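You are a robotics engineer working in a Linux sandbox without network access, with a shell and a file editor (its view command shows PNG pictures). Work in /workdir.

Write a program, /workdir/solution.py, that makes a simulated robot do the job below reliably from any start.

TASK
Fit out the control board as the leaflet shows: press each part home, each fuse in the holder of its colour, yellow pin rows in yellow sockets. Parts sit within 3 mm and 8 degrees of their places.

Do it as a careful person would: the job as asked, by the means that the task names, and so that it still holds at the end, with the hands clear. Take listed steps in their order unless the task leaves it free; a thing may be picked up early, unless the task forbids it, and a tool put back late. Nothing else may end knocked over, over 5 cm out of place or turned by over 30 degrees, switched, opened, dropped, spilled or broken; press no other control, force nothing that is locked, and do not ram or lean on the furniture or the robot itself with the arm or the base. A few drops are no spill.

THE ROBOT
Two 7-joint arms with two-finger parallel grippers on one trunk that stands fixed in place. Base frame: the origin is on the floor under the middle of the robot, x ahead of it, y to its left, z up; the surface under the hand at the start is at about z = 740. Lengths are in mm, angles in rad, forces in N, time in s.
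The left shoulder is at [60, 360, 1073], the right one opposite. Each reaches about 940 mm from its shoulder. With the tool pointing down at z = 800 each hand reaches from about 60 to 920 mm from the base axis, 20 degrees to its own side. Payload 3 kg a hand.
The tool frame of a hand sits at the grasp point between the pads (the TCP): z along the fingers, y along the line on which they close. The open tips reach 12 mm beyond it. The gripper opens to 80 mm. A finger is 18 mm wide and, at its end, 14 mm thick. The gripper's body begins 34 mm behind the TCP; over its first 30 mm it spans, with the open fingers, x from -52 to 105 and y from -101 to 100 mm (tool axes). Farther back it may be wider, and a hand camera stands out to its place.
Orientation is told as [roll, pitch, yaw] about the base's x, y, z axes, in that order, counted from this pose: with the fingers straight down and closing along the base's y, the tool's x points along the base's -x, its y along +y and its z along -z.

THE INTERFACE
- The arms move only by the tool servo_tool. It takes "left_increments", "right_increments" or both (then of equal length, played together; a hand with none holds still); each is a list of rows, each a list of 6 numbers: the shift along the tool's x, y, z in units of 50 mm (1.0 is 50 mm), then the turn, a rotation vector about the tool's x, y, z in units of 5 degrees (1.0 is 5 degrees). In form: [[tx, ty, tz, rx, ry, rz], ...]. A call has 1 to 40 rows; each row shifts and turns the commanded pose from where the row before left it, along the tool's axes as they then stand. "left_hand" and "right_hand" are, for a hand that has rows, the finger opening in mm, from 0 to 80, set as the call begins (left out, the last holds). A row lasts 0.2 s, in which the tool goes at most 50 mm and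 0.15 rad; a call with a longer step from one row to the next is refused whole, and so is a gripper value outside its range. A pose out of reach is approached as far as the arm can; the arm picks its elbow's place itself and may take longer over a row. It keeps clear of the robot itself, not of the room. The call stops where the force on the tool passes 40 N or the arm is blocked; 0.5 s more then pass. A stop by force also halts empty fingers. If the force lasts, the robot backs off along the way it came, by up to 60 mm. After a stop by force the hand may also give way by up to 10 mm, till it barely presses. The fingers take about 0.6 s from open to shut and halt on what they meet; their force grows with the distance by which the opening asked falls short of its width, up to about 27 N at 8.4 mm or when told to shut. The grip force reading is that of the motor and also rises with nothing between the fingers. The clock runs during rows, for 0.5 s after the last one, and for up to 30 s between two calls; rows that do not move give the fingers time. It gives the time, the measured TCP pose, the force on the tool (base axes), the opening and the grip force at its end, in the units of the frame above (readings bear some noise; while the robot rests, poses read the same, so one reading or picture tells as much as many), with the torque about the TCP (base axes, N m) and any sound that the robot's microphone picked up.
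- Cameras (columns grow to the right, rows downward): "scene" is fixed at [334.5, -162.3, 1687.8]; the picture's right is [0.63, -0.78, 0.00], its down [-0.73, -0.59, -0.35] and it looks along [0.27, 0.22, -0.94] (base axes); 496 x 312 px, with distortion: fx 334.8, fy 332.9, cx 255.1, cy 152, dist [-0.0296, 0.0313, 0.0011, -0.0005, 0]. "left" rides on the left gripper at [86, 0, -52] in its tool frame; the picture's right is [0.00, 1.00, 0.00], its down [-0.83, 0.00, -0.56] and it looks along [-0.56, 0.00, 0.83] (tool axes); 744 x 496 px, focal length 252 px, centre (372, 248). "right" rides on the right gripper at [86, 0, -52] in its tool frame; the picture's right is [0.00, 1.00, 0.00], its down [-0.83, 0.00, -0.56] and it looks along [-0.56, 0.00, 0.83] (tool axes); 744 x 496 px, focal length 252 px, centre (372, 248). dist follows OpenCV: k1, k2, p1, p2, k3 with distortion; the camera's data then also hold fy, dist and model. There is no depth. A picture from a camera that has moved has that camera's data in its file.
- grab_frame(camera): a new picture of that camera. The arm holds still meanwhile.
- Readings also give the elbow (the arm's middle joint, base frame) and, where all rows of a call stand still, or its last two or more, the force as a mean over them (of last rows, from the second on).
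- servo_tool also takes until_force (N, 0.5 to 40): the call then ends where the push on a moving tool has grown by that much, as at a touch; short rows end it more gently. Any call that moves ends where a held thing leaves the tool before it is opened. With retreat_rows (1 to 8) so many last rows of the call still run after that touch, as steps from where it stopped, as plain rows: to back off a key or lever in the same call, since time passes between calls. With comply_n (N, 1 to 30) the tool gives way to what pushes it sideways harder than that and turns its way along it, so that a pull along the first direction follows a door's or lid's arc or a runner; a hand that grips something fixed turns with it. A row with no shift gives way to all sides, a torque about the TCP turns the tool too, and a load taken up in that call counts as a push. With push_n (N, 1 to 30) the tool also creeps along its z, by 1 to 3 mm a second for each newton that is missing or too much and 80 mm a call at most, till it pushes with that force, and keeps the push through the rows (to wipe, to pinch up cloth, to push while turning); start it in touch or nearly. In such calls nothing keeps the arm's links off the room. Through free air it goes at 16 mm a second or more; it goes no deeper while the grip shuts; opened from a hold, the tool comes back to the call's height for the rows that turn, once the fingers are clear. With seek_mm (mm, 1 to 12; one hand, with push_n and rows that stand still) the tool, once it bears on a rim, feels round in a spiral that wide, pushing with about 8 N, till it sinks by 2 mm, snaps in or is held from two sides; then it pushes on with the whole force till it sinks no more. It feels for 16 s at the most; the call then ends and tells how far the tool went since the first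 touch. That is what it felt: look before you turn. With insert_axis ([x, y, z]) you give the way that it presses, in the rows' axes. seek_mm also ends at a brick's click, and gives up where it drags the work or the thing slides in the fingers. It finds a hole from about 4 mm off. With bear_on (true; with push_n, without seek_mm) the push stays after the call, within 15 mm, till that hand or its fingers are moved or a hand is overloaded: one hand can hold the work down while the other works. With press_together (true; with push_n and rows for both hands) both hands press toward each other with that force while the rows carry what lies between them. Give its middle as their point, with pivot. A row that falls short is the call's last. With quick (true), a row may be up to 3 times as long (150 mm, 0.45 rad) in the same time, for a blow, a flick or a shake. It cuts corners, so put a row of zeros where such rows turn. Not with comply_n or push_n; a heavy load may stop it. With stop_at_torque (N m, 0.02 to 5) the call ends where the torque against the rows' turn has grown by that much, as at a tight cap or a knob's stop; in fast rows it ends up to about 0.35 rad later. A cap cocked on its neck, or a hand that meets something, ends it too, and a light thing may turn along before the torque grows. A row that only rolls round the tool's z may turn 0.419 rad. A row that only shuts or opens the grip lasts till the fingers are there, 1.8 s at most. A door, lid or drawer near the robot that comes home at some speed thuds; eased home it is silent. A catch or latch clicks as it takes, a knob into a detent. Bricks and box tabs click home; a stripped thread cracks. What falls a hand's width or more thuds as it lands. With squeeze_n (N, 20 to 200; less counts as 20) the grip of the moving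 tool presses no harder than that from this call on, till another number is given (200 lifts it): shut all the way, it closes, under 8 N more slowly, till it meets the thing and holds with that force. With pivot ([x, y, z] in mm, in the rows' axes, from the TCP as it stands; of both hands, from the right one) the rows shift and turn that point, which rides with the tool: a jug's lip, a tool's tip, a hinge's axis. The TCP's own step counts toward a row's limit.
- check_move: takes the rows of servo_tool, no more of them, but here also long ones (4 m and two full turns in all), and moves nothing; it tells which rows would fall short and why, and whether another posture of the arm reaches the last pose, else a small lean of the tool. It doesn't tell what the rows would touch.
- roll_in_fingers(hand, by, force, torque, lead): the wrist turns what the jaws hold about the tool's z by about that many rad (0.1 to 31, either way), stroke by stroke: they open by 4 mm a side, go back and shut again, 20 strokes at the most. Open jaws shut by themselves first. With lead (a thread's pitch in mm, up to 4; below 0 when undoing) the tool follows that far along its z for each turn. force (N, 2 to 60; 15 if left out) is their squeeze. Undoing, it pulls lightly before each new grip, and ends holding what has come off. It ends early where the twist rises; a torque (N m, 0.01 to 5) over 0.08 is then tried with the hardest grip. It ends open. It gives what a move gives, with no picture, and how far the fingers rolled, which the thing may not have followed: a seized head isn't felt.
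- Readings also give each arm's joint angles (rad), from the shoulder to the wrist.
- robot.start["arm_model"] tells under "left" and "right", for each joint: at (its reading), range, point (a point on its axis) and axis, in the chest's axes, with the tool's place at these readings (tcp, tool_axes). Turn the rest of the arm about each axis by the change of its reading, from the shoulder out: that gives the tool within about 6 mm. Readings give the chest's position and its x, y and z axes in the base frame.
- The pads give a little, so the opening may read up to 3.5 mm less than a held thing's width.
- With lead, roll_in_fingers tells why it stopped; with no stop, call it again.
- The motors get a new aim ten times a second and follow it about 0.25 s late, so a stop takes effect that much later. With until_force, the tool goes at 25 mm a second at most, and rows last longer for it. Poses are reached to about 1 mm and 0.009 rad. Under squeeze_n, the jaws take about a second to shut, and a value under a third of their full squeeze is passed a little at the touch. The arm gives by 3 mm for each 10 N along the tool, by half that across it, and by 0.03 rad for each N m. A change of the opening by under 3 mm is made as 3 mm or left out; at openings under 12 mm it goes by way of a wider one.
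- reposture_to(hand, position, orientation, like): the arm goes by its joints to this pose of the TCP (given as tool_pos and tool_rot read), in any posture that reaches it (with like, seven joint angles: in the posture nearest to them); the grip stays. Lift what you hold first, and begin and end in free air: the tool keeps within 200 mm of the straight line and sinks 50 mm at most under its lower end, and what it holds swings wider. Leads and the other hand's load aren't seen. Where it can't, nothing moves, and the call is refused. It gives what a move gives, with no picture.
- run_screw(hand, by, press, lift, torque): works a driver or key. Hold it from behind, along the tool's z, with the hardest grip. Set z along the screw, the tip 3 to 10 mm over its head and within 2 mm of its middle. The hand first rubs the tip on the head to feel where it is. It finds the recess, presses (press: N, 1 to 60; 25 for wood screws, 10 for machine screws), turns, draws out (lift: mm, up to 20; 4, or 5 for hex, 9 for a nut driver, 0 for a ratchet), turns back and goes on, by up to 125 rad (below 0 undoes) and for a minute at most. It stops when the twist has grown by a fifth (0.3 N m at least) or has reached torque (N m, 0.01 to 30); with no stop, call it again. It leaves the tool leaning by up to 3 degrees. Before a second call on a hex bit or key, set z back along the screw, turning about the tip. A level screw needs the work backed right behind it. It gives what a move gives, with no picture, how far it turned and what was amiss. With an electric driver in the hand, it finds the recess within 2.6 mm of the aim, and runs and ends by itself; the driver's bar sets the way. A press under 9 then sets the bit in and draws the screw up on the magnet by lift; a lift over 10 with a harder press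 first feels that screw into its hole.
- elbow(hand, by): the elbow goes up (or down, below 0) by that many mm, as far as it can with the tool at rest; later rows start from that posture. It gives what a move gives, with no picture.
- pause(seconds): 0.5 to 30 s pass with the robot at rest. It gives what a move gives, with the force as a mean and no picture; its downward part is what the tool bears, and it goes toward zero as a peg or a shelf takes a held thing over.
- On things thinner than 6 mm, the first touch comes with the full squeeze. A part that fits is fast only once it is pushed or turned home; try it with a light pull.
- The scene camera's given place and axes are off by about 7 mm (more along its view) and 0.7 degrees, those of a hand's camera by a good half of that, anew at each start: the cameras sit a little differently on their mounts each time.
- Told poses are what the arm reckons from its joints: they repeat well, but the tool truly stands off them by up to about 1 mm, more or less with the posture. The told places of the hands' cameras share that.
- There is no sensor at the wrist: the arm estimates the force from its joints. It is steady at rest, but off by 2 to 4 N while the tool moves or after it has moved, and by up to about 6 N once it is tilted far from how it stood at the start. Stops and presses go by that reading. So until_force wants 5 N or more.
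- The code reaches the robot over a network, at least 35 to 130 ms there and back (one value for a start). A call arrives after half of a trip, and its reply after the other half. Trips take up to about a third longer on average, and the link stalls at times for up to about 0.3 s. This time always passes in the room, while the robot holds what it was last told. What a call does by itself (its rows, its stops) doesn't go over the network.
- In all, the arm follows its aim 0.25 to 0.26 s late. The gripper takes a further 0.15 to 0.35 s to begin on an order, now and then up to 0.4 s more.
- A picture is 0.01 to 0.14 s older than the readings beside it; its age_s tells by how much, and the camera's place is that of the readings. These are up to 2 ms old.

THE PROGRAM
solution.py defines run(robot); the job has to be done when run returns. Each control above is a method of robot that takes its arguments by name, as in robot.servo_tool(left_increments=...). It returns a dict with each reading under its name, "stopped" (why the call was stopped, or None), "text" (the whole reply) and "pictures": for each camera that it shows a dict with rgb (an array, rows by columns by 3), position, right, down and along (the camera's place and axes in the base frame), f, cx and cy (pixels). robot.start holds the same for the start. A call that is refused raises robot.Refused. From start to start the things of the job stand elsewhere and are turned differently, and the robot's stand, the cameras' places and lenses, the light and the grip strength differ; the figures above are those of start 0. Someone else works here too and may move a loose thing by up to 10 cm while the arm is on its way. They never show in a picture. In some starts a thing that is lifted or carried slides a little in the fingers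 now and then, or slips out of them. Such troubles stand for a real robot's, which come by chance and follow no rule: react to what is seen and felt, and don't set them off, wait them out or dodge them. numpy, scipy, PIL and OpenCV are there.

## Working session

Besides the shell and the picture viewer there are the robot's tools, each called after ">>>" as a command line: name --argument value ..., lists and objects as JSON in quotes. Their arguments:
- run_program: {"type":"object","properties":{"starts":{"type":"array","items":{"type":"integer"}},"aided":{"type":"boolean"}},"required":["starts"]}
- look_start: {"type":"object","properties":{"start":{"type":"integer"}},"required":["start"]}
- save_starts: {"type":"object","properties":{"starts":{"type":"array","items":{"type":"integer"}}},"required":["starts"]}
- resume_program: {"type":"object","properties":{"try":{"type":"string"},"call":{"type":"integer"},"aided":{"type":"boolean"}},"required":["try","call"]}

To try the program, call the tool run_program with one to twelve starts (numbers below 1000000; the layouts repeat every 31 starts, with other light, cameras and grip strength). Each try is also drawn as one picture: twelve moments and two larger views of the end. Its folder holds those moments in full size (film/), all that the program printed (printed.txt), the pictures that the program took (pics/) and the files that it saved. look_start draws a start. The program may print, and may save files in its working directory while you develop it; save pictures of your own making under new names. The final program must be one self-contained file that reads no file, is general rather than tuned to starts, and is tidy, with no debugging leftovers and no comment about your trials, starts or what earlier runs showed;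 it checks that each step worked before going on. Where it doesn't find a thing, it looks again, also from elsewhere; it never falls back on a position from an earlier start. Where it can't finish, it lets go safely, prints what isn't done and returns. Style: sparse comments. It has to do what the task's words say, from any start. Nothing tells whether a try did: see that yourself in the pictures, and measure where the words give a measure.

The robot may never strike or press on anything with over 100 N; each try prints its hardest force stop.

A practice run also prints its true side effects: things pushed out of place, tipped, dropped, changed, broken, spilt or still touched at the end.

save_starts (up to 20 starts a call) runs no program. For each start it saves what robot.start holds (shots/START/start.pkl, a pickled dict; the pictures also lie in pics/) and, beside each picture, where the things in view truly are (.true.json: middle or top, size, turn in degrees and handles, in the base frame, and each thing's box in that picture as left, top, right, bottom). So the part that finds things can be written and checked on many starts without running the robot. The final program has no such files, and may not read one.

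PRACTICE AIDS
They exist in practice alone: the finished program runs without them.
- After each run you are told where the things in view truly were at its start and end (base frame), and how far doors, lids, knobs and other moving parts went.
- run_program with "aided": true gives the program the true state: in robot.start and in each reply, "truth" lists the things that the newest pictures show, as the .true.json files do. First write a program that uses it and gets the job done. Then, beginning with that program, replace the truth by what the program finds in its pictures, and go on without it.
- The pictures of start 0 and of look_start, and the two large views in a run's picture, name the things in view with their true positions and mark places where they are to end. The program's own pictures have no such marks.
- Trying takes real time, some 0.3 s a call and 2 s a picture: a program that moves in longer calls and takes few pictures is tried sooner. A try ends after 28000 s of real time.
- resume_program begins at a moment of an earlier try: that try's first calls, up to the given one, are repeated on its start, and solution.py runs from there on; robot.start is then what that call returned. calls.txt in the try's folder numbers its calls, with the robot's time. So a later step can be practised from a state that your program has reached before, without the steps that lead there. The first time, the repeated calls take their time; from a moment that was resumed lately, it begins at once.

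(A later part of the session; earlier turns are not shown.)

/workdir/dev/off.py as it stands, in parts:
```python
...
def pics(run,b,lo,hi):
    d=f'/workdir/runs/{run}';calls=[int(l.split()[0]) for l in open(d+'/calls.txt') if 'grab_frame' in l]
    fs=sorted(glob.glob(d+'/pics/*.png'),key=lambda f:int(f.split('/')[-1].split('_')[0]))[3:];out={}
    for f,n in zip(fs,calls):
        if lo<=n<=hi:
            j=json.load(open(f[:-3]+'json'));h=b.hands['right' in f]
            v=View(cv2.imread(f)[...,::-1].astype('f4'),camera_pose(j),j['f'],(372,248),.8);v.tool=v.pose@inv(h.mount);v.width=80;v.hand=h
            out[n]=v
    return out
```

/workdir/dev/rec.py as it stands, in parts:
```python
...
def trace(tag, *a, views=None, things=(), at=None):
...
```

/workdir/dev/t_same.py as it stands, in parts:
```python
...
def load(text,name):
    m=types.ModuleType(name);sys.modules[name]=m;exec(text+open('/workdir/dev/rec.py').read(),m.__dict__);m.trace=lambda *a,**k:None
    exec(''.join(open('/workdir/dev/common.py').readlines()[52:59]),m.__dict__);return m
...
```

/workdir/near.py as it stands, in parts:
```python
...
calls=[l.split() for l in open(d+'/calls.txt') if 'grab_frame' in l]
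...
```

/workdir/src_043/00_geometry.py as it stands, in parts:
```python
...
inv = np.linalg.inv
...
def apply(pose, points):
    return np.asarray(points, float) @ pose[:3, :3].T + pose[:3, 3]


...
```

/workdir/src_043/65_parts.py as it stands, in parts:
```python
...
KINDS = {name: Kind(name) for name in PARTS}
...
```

```bash
cd /workdir && cat > seq.py <<'E'
import sys
L=[l.split() for l in open(f'/workdir/runs/{sys.argv[1]}/calls.txt')][int(sys.argv[2]):int(sys.argv[3])]
print(''.join({'pause':'','grab_frame':'G','reposture_to':'r','servo_tool':'s'}[l[3]]+(f'\n{l[0]} ' if int(l[0])%100==0 else '') for l in L))
E
python3 seq.py 043_start28 400 1903; python3 seq.py 043_start29 400 1100;  python3 seq.py 043_start30 100 1801; python3 near.py 043_start28 597 50 780 150 700 1550 4
```

```text
ssrrrrGGrrrrrGssssssrsGsssssrrGssssrrrrrrrGGrrrrsGGsssssrrrrrGGrrrGssssssssssrrsGsssssrssss
500 srGrGsrsssssrrGrGsrsssssrGrrGsrsssssrrGrrGrsrGssssrrrsssrrGrGrsrGssssrrrGGrrrrrsGGssss
600 srrrrrrGGrrrrrGssssssssssrsGssssrsrGssssrrrrrrrGGrrrGssssssssssrsGsssssrrGssssrrrrrGGrrrrs
700 GGsssssrrrrrrGGrrrGssssssssssssGsGsGsGsGsrrrrGGrrrrGsssssssssssssssssssssssssssssssssssssss
800 sssssssGsGsGsGsGsrrrrGGrrrGsssssssssssssssssssssssssssssssssssssssssssssssssGsGsGsGsGsrr
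900 ssssrGrrGrsrGssssrrrrGGrrrssssGGsssssrrrrrGGrrrGssssssssssssGsGsGsGsGsrrrrGGrrrGssssss
1000 sssssssssssssssssssssssssssGsGsGsGsGsrrrGGrrrGsssssssssssssssssssssssssssssssssssssssssssGs
1100 GsGsGsGsrrssssrrGrrGrsrGssssrrrGGrrrssssGGsssssrrrrrrGGrrrGsssssssssssssssssssssssssssssss
1200 sssssssssssssssGsGsGsGsGsrrrrGGrrrGssssssssssssssssssssssssssssssssssssssssssssGsGsGsGsG
1300 srrrrGGrrrGssssssssssssssssssssssssssssssssssssssssssssssssssssGsGsGsGsGsrrssssrGrrGsrGsss
1400 srrrrGGrrrsGGsssssrrrrGGrrrGssssssssrsGsssssrGssssrrrrGGrrrrrsGGsssssrrrrrGGrrrGrrrGGrrr
1500 GrrrGGrrrGsssssssGsssrsGsssssrrGsrGrGsrrGssssrrrGGrrsGGsssssrrrsrGrGsrGrGsrGssssrrrG
1600 GrrrsGGsssssrrrrGGrrrrrGssssssssssssssssssssssssrsGsssssrGsrGrrGsrGrGsrGrrGsrGssssrrrrr
1700 GGrrrGssssssrsGssssrrsrGssssrrrrrGGrrrrsGGsssssrrrrGGrrrrGssssssrsGsssssrrGssssrrrGGrrrrs
1800 GGsssssrrrrrrGGrrrGssssssrsGssssrsrGssssrrrrGGrrrrrsGGsssssrrrrrrrGGrrrGssssssssssrsGssssr
rsssrrGrrGsrrGssssrrrGGrrrsGGsssssrrrrrGGrrrrrrGssssssrsGssssrsrrrGssssrrrrrGGrrsGGsssssr
500 rrrrGGrrrrrGssssssssssssrsGssssrsrGssssrrrrrGGrrrsGGsssssrrrrrGGrrrrGsssssssssssGsGsGsGs
600 GsrrrrGGrrrrGssssssssssssssssssssssssssssssssssssssssssssssGsGsGsGsGsrrrrGGrrrrGssssssssss
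700 ssssssssssssssssssssssssssssssssssGsGsGsGsGsrrsssrsrGrrGsrGssssrrrGGrrrrsGGsssssrrrrGGrrr
800 rGssssssssGsGsGsGsGsrrrrGGrrrrGssssssssssssssssssssssssssssssssssssssssssssssGsGsGsGsGs
900 rrrrGGrrrrGsssssssssssssssssssssssssssssssssssssssssssssGsGsGsGsGsrrsssrsrGrrGrsrGssssrrrr
1000 GGrrrrsGGsssssrrrrGGrrrGssssssssssrsGssssrrsrGssssrrrrrGGrrrrrrrsGGsssssrrrrGGrrrGssssssss
1100 
GrrGrrrrGrrGrrGrrGrGrGrrGrrGrGrrGrrGrGrsrrrGrGrrGrGrrGrrGrrGrrGrrrrGrrGrrGrr
200 GrsrrrGssssrrrrrrGGrrrrsGGsssssrrrrGGrrrrrGssssssssssrsGssssrsrrGssssrrrrrGGrrGGrrrsGGsss
300 ssrrrrrGGrrrrrGssssssrsGssssrsrGsrGrrGsrrGssssrrrrGGrrGGrrrsGGsssssrrrrrGGrrrrrGssssssrs
400 GssssrsrrrssssrrrsrGrGsrssssssrGrGrsrrrsssssrrrGrrGrGrrGsrrssssssrGrrGsrrGssssssrGrrGs
500 rrGssssssrGrGsrGrrGrrGrGrsrrGrrGrrrrGrrGrrGrrGrrGrrGrrrGrrrGrrGrrrGrrGrGrrGrr
600 GsrGssssssrrGrrGrGrGsrrGsssssrGrGsrGrGrGrrGsrrGssssssrGrGsrGrGrrGrrGrGrrGrrGrr
700 GrrGrrGsrGrGrGrGrGrGrGrGrGrsrGrGrGrGrGrGrGrGrGsrrGrrGrrrrGrGrsrrrGrrGrrrr
800 GrrGrrGrrGrrrGrGrrGrrGrrGrrGrrrrGrrGrrGrGrrrGrGrrGrGrrGrrGrrGrrGrGrrGrrGrr
900 GsrGrGrGrGrGrGrGrGrGrsrGrGrGrGrGrGrGrGrGrrsrGrrGrrGrGrrGrrGrrGrrGsrrGssss
1000 sssrGrrGsrrGsssssssrrGrGsrGrGsrGrrGrrGrrGrrGrGsrrGsssssssrrGssssrrrrrrGGrrrrrrsGGss
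1100 sssrrrrGGrrrrGssssssssrsGssssrrsrGssssrrrrrGGrrrsssrsrGrrGsrrGssssrrrGGrrrsGGsssssrrrrGGr
1200 rrrrGssssssrsGsssssrGsssssrrrsssrsrGrrGrrsrGssssrrrrGGrrrrrrrrssssGGsssssrrrGGrrrrGsssssss
1300 ssrsGssssrrsrrGssssrrrrrGGrrrrrrGsssssssrrsGsssssrrGssssrrrrrrrGGrrrrGssssssrsGsssssrGssss
1400 rrrrrGGrrrrrrsGGsssssrrrrGGrrrrGssssssssrsGssssrsrGssssrrrrGGrrrrrrsGGsssssrrrrrGGrrrGssss
1500 ssssssrsGsssssrrGssssrrrGGrrrrsGGsssssrrrrrrrGGrrrrGssssssrsGsssssrGrGrGrGrGrGrGrGrG
1600 rsrGrGrGrGrGrGrGrGrGrrsrGrGsrrsssssrGrGsrssssrrsrrGrrGrrrsrrssssrrrrrGrrGrrrsrrssss
1700 rrrrGrGrrrsrGssssrrrrrsssrrGrrGsrrGssssrrrGGrrrrsGGsssssrrrrGGrrrrrrGssssssssrsGssssr
58
```

View /workdir/v/a.png

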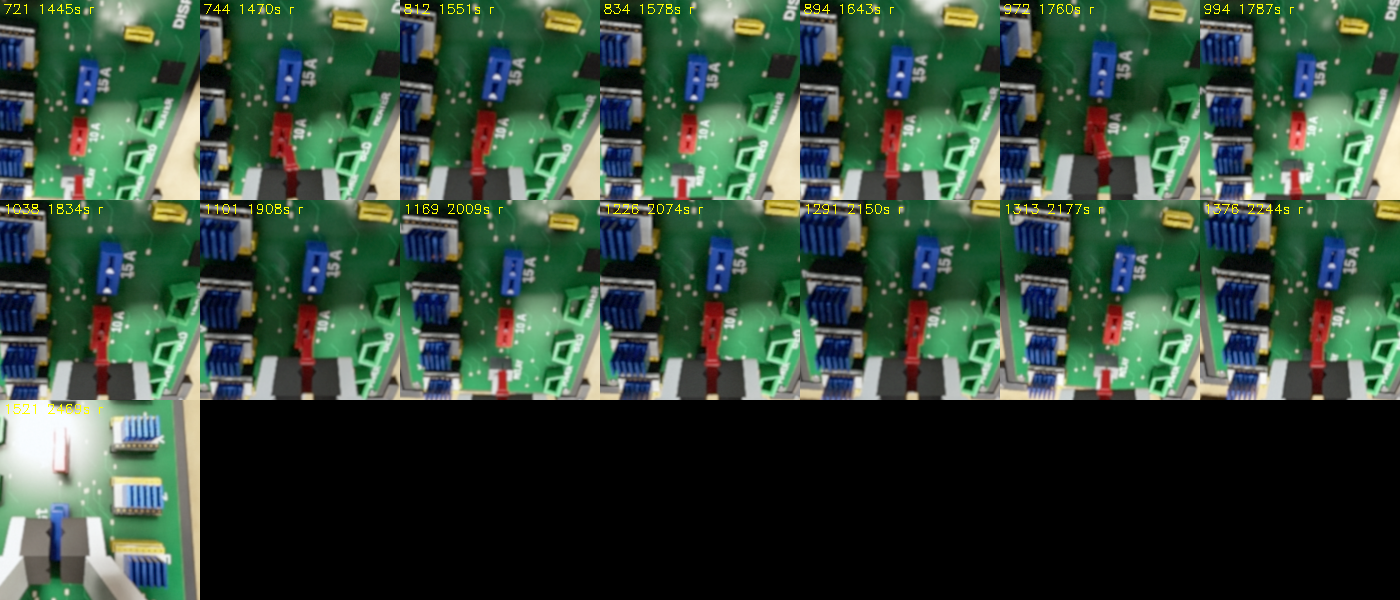

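```bash
cd /workdir && cat > fuses.py <<'E'
import glob,re,sys
for run in sorted(sum((glob.glob(f'runs/{r}_start*') for r in sys.argv[2:]),[])):
    try:L=open(run+'/trace.txt').read().split('\n')
    except:continue
    kind=hand=None;cur=None;out=[]
    for l in L:
        w=l.split()
        if len(w)<2:continue
        if w[1]=='route':kind=' '.join(w[3:5])
        if w[1]=='gauge':hand=w[2]
        if w[1]=='check' and sys.argv[1] in kind:
            v=[re.sub(' +',' ',x.strip()) for x in re.findall(r'\[([^\]]*)\]',l)];cur=[run[5:],w[0],kind[:4],hand[0],'tool',v[2],'true',v[-1],w[-1]];out.append(cur)
        elif w[1]=='check':cur=None
        if w[1]=='push' and cur:
            v=re.findall(r'\[([^\]]*)\]',l);cur.append(f'w{float(w[-1]):.0f}:'+('OK' if w[-2]=='True' else v[2].split()[-1]))
    for c in out:print(*c)
E
python3 fuses.py fuse 039 042
```

```text
039_start10 752 red  l tool -0.52 -0.65 20.91 true 0.3 -0.6 0.3 1.5 w4:OK
039_start10 814 blue l tool 0.05 -0.83 20.61 true 0.3 -0.4 0.3 1.5 w4:OK
039_start12 647 red  l tool 2.11 -0.06 21.6 true 0.3 -0.6 1.2 0.1 w4:OK
039_start12 710 blue l tool 1.51 -0.13 23.66 true 0.2 -0.2 1.4 1.4 w4:-0.16
039_start12 752 blue l tool 1.86 -0.4 19.36 true 0.1 -0.7 1.8 1.4 w4:5.05 w4:4.55
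039_start12 797 blue l tool 1.69 -0.56 19.21 true 0.4 -1.2 0.7 1.3 w4:OK
039_start14 621 red  l tool -0.87 -0.36 21.44 true -0.5 -0.6 0.9 0.5 w4:OK
039_start14 679 blue l tool 8.65 -0.32 16.36 true -0.5 0.4 -0.3 1.8 w4:OK
039_start17 664 red  l tool -0.08 -4.96 19.89 true -0.4 -0.4 0.9 2.8 w18:OK
039_start17 730 blue l tool -0.85 -0.53 21.98 true 0.1 -0.8 0.4 0.3 w4:OK
039_start3 704 red  l tool 0.08 0.03 21.99 true -0.4 -0.6 0.5 -0.2 w4:OK
039_start3 763 blue r tool -3.88 -0.76 22.11 true -0.3 -0.1 -0.6 0.7 w4:0.39
039_start4 960 red  l tool -0.45 -5.49 19.87 true 0.3 -0.5 0.3 2.2 w18:OK
039_start4 1023 blue l tool -2.22 1.17 25.24 true 0.3 0.3 0.8 1.4 w4:-0.76
039_start5 602 red  l tool 1.15 -0.56 20.33 true -0.6 0. -0.4 0.7 w4:OK
039_start5 665 blue l tool 0.99 -0.07 21.96 true -0.4 -0.4 -0.6 0.8 w4:OK
039_start6 709 red  l tool 0.16 4.06 20.85 true -0.5 0.3 1. 1.0 w18:OK
039_start6 806 blue r tool -1.06 -0.19 21.34 true -0.2 0. 0.2 1.9 w4:OK
039_start7 630 red  l tool -0.45 -4.64 20.5 true -0.3 -0.4 -0.9 0.9 w18:OK
039_start7 1049 blue r tool 2.12 0.74 24.54 true 0.1 -0. -0.3 0.6 w4:-1.37
042_start0 669 red  l tool -0.31 -5.27 19.4 true 1.2 0.1 -0.2 1.0 w18:OK
042_start0 806 blue l tool 0.56 0.32 21.42 true 0.9 -0.5 0.5 0.4 w4:OK
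042_start1 582 red  r tool -0.34 -0.05 22.28 true -0.4 -0.3 -0.3 -0.6 w4:OK
042_start1 671 blue r tool -0.39 0.01 21.58 true -0.5 0.3 0.5 -0.1 w4:OK
042_start11 663 red  l tool -0.08 5.54 20.64 true -1. 0.1 -0.6 0.7 w18:OK
042_start11 728 blue l tool 0.79 0.1 21.67 true -0.1 -0.9 1. 0.3 w4:OK
042_start15 619 red  l tool -0.5 5.22 19.47 true 0.7 0.3 0.5 0.7 w18:OK
042_start15 702 blue l tool -0.46 0.1 20.94 true 0.3 -0.3 0.4 1.6 w4:3.08 w4:4.68 w4:3.38
042_start15 755 blue l tool -0.08 0.28 18.32 true 0.6 0.4 1.5 1.4 w4:6.18 w4:7.58 w4:6.08 w4:5.98 w4:7.38
042_start15 831 blue l tool -0.45 0.2 18.53 true 0.3 0.6 0.6 1.4 w4:3.99
042_start15 912 blue l tool 0.39 0.54 21.06 true 0.7 0.2 0.4 -0.0 w4:OK
042_start16 588 red  l tool -0.11 2.27 19.5 true -0. -0.1 0. 1.6 w18:OK
042_start16 672 blue r tool -6.96 0.15 18.92 true 0. 0. 0.8 2.9 w4:1.45
042_start18 704 red  l tool 0.75 -2.07 21.52 true 0.9 0.5 0.2 1.3 w18:OK
042_start18 764 blue r tool -0.2 0.54 21.91 true -0.9 -0.1 1. 0.1 w4:2.51
042_start19 591 red  r tool -0.75 -0.03 20.55 true -0.4 0.4 -0.5 0.1 w4:OK
042_start19 654 blue l tool 0.92 -0.67 20.56 true -0. -0.4 1. 0.8 w4:OK
042_start2 577 red  r tool 0.07 3.79 21.73 true -0.4 -0.3 0.9 1.8 w18:OK
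042_start2 640 blue l tool 0.15 0.21 20.66 true 0.6 0.2 1.1 0.6 w4:OK
042_start20 547 red  r tool 0.12 -5.26 20.04 true -0.2 -0.5 1.2 2.8 w18:OK
042_start20 687 blue l tool 0.47 0.04 22.49 true -0.5 -0.2 0.2 -0.5 w4:OK
042_start8 819 red  l tool -0.06 -5.55 20.54 true 2.2 0.5 0. 2.6 w18:OK
042_start8 1064 blue r tool -2.08 0.12 20.12 true -0.9 0.9 0.2 0.8 w4:4.11
042_start8 1101 blue r tool -2.2 0.29 19.68 true -1.2 0.4 -0.1 1.8 w4:4.06
042_start8 1140 blue r tool -2. 0.08 19.57 true -0.4 0.5 0.2 0.7 w4:4.88 w4:4.48
042_start8 1228 blue r tool -1.3 -0.25 21.25 true -0.7 0.4 -0.3 1.8 w4:OK
```

```bash
cd /workdir && cat > zoom.py <<'E'
# zoom.py RUN_DIR u v half scale calls... 
import sys,glob,json,cv2,numpy as np
d=f'/workdir/runs/{sys.argv[1]}';u,v,h,sc=map(int,sys.argv[2:6]);want=list(map(int,sys.argv[6:]))
calls=[int(l.split()[0]) for l in open(d+'/calls.txt') if 'grab_frame' in l]
fs=sorted(glob.glob(d+'/pics/*.png'),key=lambda f:int(f.split('/')[-1].split('_')[0]))[3:];out=[]
for n in want:
    k=int(np.argmin(abs(np.array(calls)-n)));im=cv2.imread(fs[k])[max(v-h,0):v+h,u-h:u+h];im=cv2.resize((255*(im/255)**.7).astype('u1'),None,fx=sc,fy=sc,interpolation=cv2.INTER_CUBIC)
    cv2.putText(im,f'{calls[k]} {fs[k].split("_")[-1][0]}',(3,13),0,.45,(0,255,255),1);out.append(im)
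c=1450//out[0].shape[1]
while len(out)%c:out.append(0*out[0])
cv2.imwrite('/workdir/v/a.png',np.vstack([np.hstack(out[i:i+c]) for i in range(0,len(out),c)]))
E
python3 - <<'E'
L=[l.split() for l in open('/workdir/runs/043_start28/calls.txt')]
print([int(l[0]) for l in L[695:1440] if l[3]=='grab_frame'])
E
python3 zoom.py 043_start28 372 220 70 2 714 716 721 735 741 754 756 761 809 821 827 829 834 885 897
```

```text
[701, 702, 715, 716, 721, 735, 738, 741, 744, 747, 754, 755, 761, 809, 812, 815, 818, 821, 828, 829, 834, 885, 888, 891, 894, 897, 907, 911, 916, 926, 927, 936, 937, 949, 950, 955, 969, 972, 975, 978, 981, 988, 989, 994, 1029, 1032, 1035, 1038, 1041, 1047, 1048, 1053, 1098, 1101, 1104, 1107, 1110, 1121, 1125, 1130, 1139, 1140, 1149, 1150, 1163, 1164, 1169, 1217, 1220, 1223, 1226, 1229, 1236, 1237, 1242, 1288, 1291, 1294, 1297, 1300, 1307, 1308, 1313, 1367, 1370, 1373, 1376, 1379, 1389, 1393, 1397, 1407, 1408, 1414, 1415, 1426, 1427, 1432]
```

View /workdir/v/a.png

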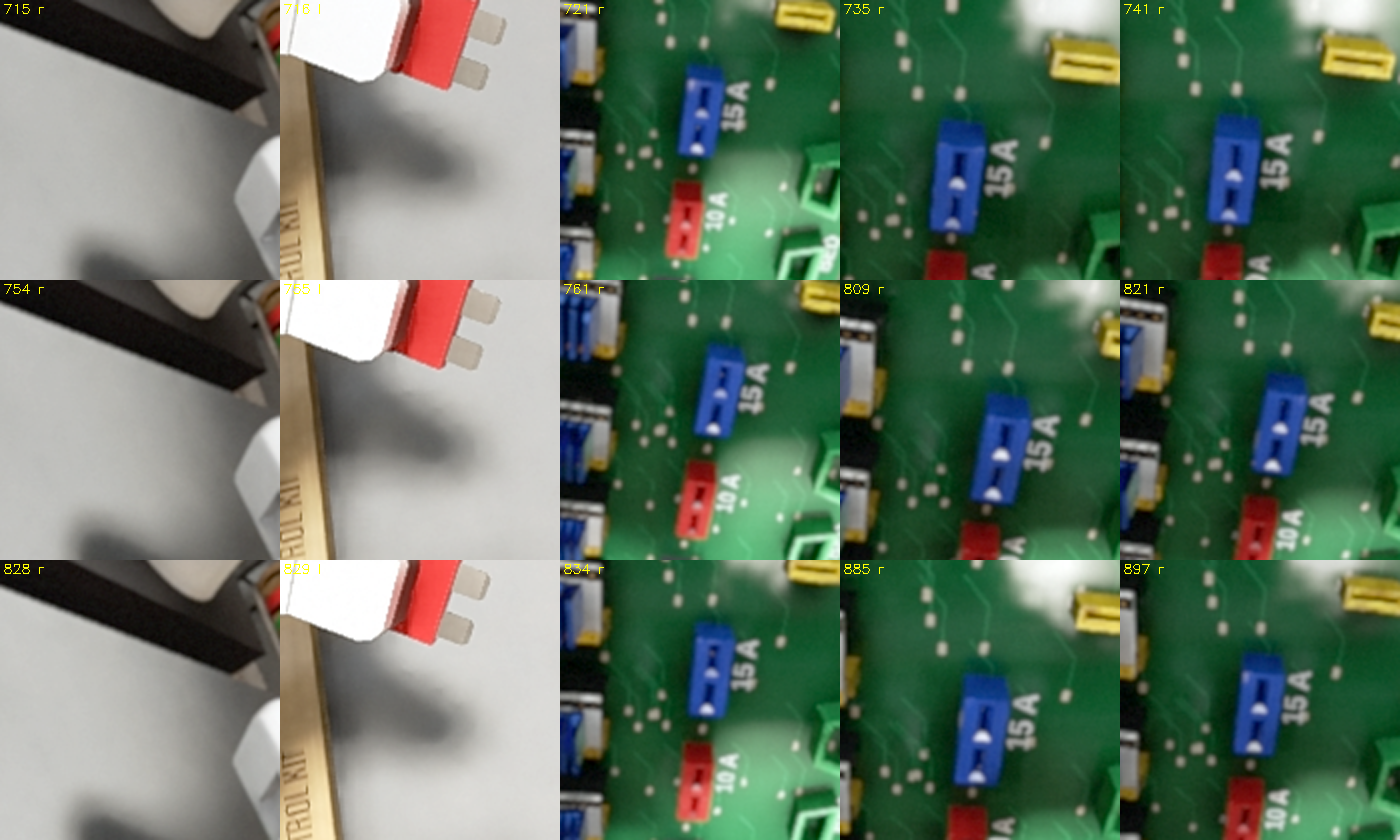

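```bash
cd /workdir && python3 zoom.py 043_start28 372 300 46 3 715 721 735 741 747 754 761 809 815 821 828 834 885 891 897
```

```text
(no output)
```

View /workdir/v/a.png

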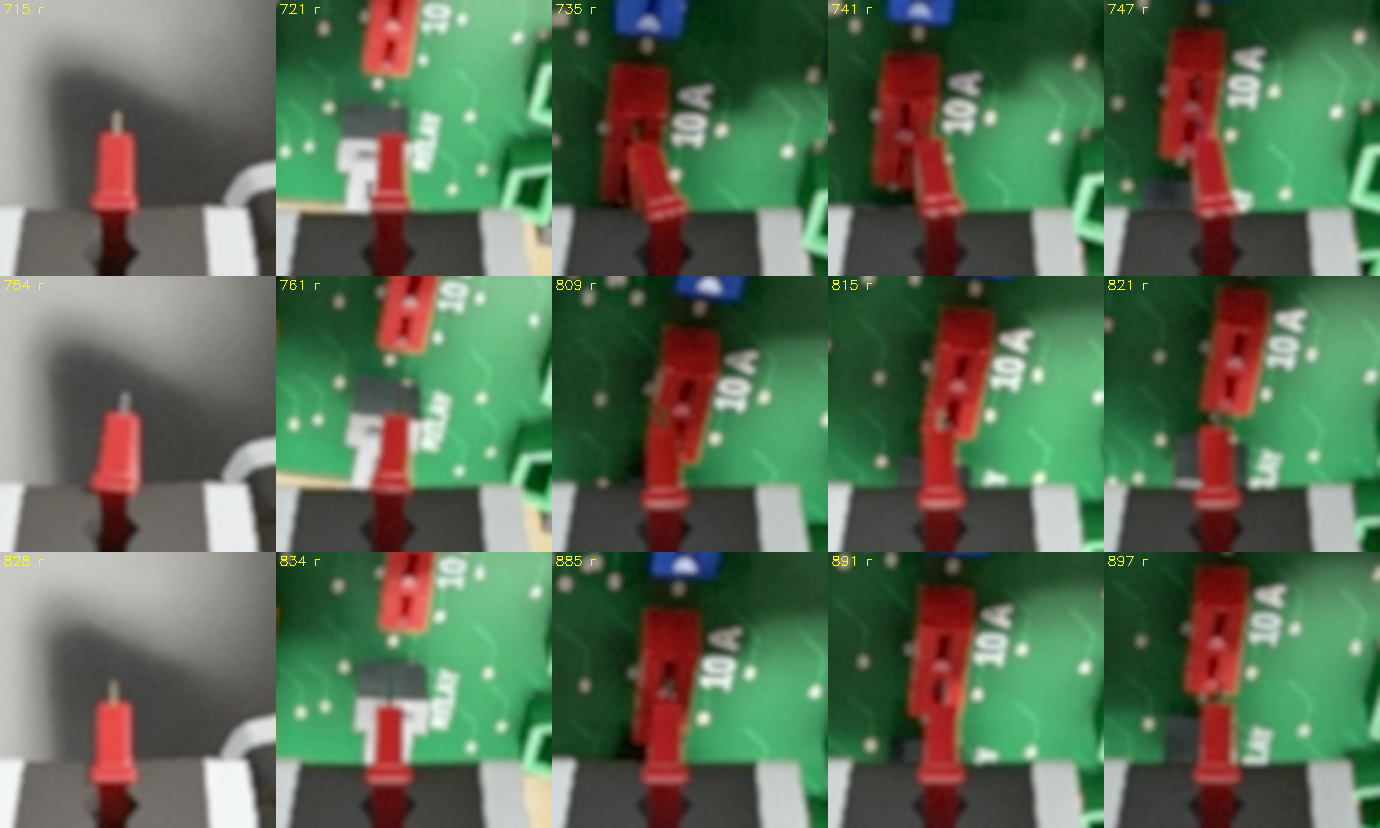

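```bash
cd /workdir && cat > dev/t_square.py <<'E'
exec(open('/workdir/dev/common.py').read())
import collections
R=collections.defaultdict(list)
for f in sorted(glob.glob('/workdir/runs/039_*/v*_gauge.pkl')+glob.glob('/workdir/runs/042_*/v*_gauge.pkl')):
    d=pickle.load(open(f,'rb'));p=inv(d['views'][0]['tool'])@d['poses'][0];y=p[1,:3];a=abs(y).argmax();w=d['views'][0]['width']
    k=d['kind'][0].split()[-1];c=apply(p,KINDS[d['kind'][0]].shape.centre)
    top=p[2,2]<-.8
    R[k,'xyz'[a],round(w/3)*3,'top' if top else 'other'].append((*np.degrees(y[[1-a if a<2 else 0,2]]),c[1]))
for k in sorted(R):
    a=np.array(R[k])
    if len(a)>2:print(k,len(a),'yaw,roll,off rms',np.sqrt((a**2).mean(0)).round(2),'p90',np.percentile(abs(a),90,0).round(1),'max',abs(a).max(0).round(1))
E
python3 dev/t_square.py
```

```text
('display', 'x', 36, 'other') 3 yaw,roll,off rms [0.14 0.45 0.24] p90 [0.2 0.6 0.3] max [0.2 0.8 0.4]
('display', 'x', 36, 'top') 9 yaw,roll,off rms [0.32 0.52 0.34] p90 [0.4 0.7 0.5] max [0.6 1.1 0.6]
('display', 'y', 21, 'top') 3 yaw,roll,off rms [0.26 1.12 0.31] p90 [0.4 1.4 0.4] max [0.4 1.5 0.4]
('display', 'y', 24, 'top') 9 yaw,roll,off rms [0.42 0.71 0.15] p90 [0.6 1.  0.2] max [0.7 1.1 0.3]
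('driver', 'x', 9, 'top') 14 yaw,roll,off rms [0.32 0.78 0.21] p90 [0.6 1.4 0.3] max [0.6 1.7 0.4]
('driver', 'x', 15, 'other') 10 yaw,roll,off rms [0.51 1.32 0.31] p90 [0.7 2.2 0.5] max [0.9 2.6 0.7]
('driver', 'y', 12, 'top') 72 yaw,roll,off rms [0.5  0.64 0.23] p90 [0.7 1.1 0.4] max [1.8 1.5 0.4]
('driver', 'y', 18, 'other') 13 yaw,roll,off rms [0.63 0.93 0.34] p90 [0.7 1.6 0.7] max [1.7 1.7 0.7]
('driver', 'y', 21, 'other') 66 yaw,roll,off rms [0.61 1.36 0.27] p90 [1.1 2.4 0.4] max [1.6 3.8 0.8]
('fuse', 'x', 18, 'other') 68 yaw,roll,off rms [0.69 1.19 0.22] p90 [1.1 2.  0.3] max [2.  3.3 0.8]
('fuse', 'x', 18, 'top') 12 yaw,roll,off rms [0.98 1.16 0.19] p90 [1.7 1.5 0.3] max [2.  2.9 0.4]
('fuse', 'y', 3, 'top') 35 yaw,roll,off rms [2.25 1.57 0.36] p90 [3.5 2.7 0.6] max [4.  3.4 0.8]
('plug', 'x', 15, 'other') 81 yaw,roll,off rms [0.81 1.49 0.27] p90 [1.3 2.4 0.5] max [1.9 4.2 0.7]
('plug', 'x', 15, 'top') 18 yaw,roll,off rms [0.78 0.91 0.26] p90 [1.2 1.1 0.4] max [1.7 3.  0.7]
('plug', 'y', 12, 'other') 7 yaw,roll,off rms [1.08 1.37 0.27] p90 [1.8 1.9 0.4] max [2.1 2.4 0.6]
('plug', 'y', 12, 'top') 43 yaw,roll,off rms [1.81 1.11 0.27] p90 [2.7 1.5 0.4] max [3.4 2.7 0.5]
('radio', 'x', 21, 'other') 8 yaw,roll,off rms [0.57 0.63 0.43] p90 [0.8 1.  0.6] max [0.9 1.  0.7]
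('radio', 'y', 24, 'top') 19 yaw,roll,off rms [0.53 0.91 0.18] p90 [0.7 1.3 0.2] max [1.6 2.7 0.4]
('relay', 'x', 21, 'other') 15 yaw,roll,off rms [0.88 1.54 0.26] p90 [1.3 2.1 0.4] max [2.  3.  0.7]
('relay', 'x', 21, 'top') 14 yaw,roll,off rms [1.38 1.17 0.48] p90 [2.  2.  0.8] max [2.6 2.4 1. ]
('relay', 'y', 15, 'other') 4 yaw,roll,off rms [0.6  1.92 0.21] p90 [0.8 2.8 0.3] max [1.  3.7 0.3]
('relay', 'y', 15, 'top') 8 yaw,roll,off rms [0.73 0.91 0.33] p90 [1.2 1.3 0.5] max [1.5 1.4 0.6]
```

```bash
cd /workdir && ls && cmp solution.py final_043.py && echo same && wc -l src/* && diff -rq src src_043
```

```text
__pycache__
build.sh
crop.py
dev
drops.py
final.py
final_043.py
fuses.py
lifts.py
lst.py
mk.sh
mont.py
near.py
ortho.py
paths.py
pics
pics.py
pushes.py
runs
seq.py
shots
solution.py
src
src_030
src_032
src_033pre
src_035
src_039
src_040pre
src_042
src_043
src_043pre
start0
strip.py
tilts.py
tr.py
v
zoom.py
same
   108 src/00_geometry.py
    95 src/10_shapes.py
   110 src/15_models.py
   311 src/20_vision.py
    93 src/30_boxes.py
    65 src/40_arms.py
   136 src/45_hands.py
   169 src/50_cell.py
    94 src/55_calibrate.py
   118 src/60_bench.py
   139 src/62_grasps.py
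   378 src/65_parts.py
   121 src/70_finder.py
   151 src/75_routes.py
   209 src/80_handling.py
   181 src/85_seating.py
   137 src/90_job.py
  2615 total
```

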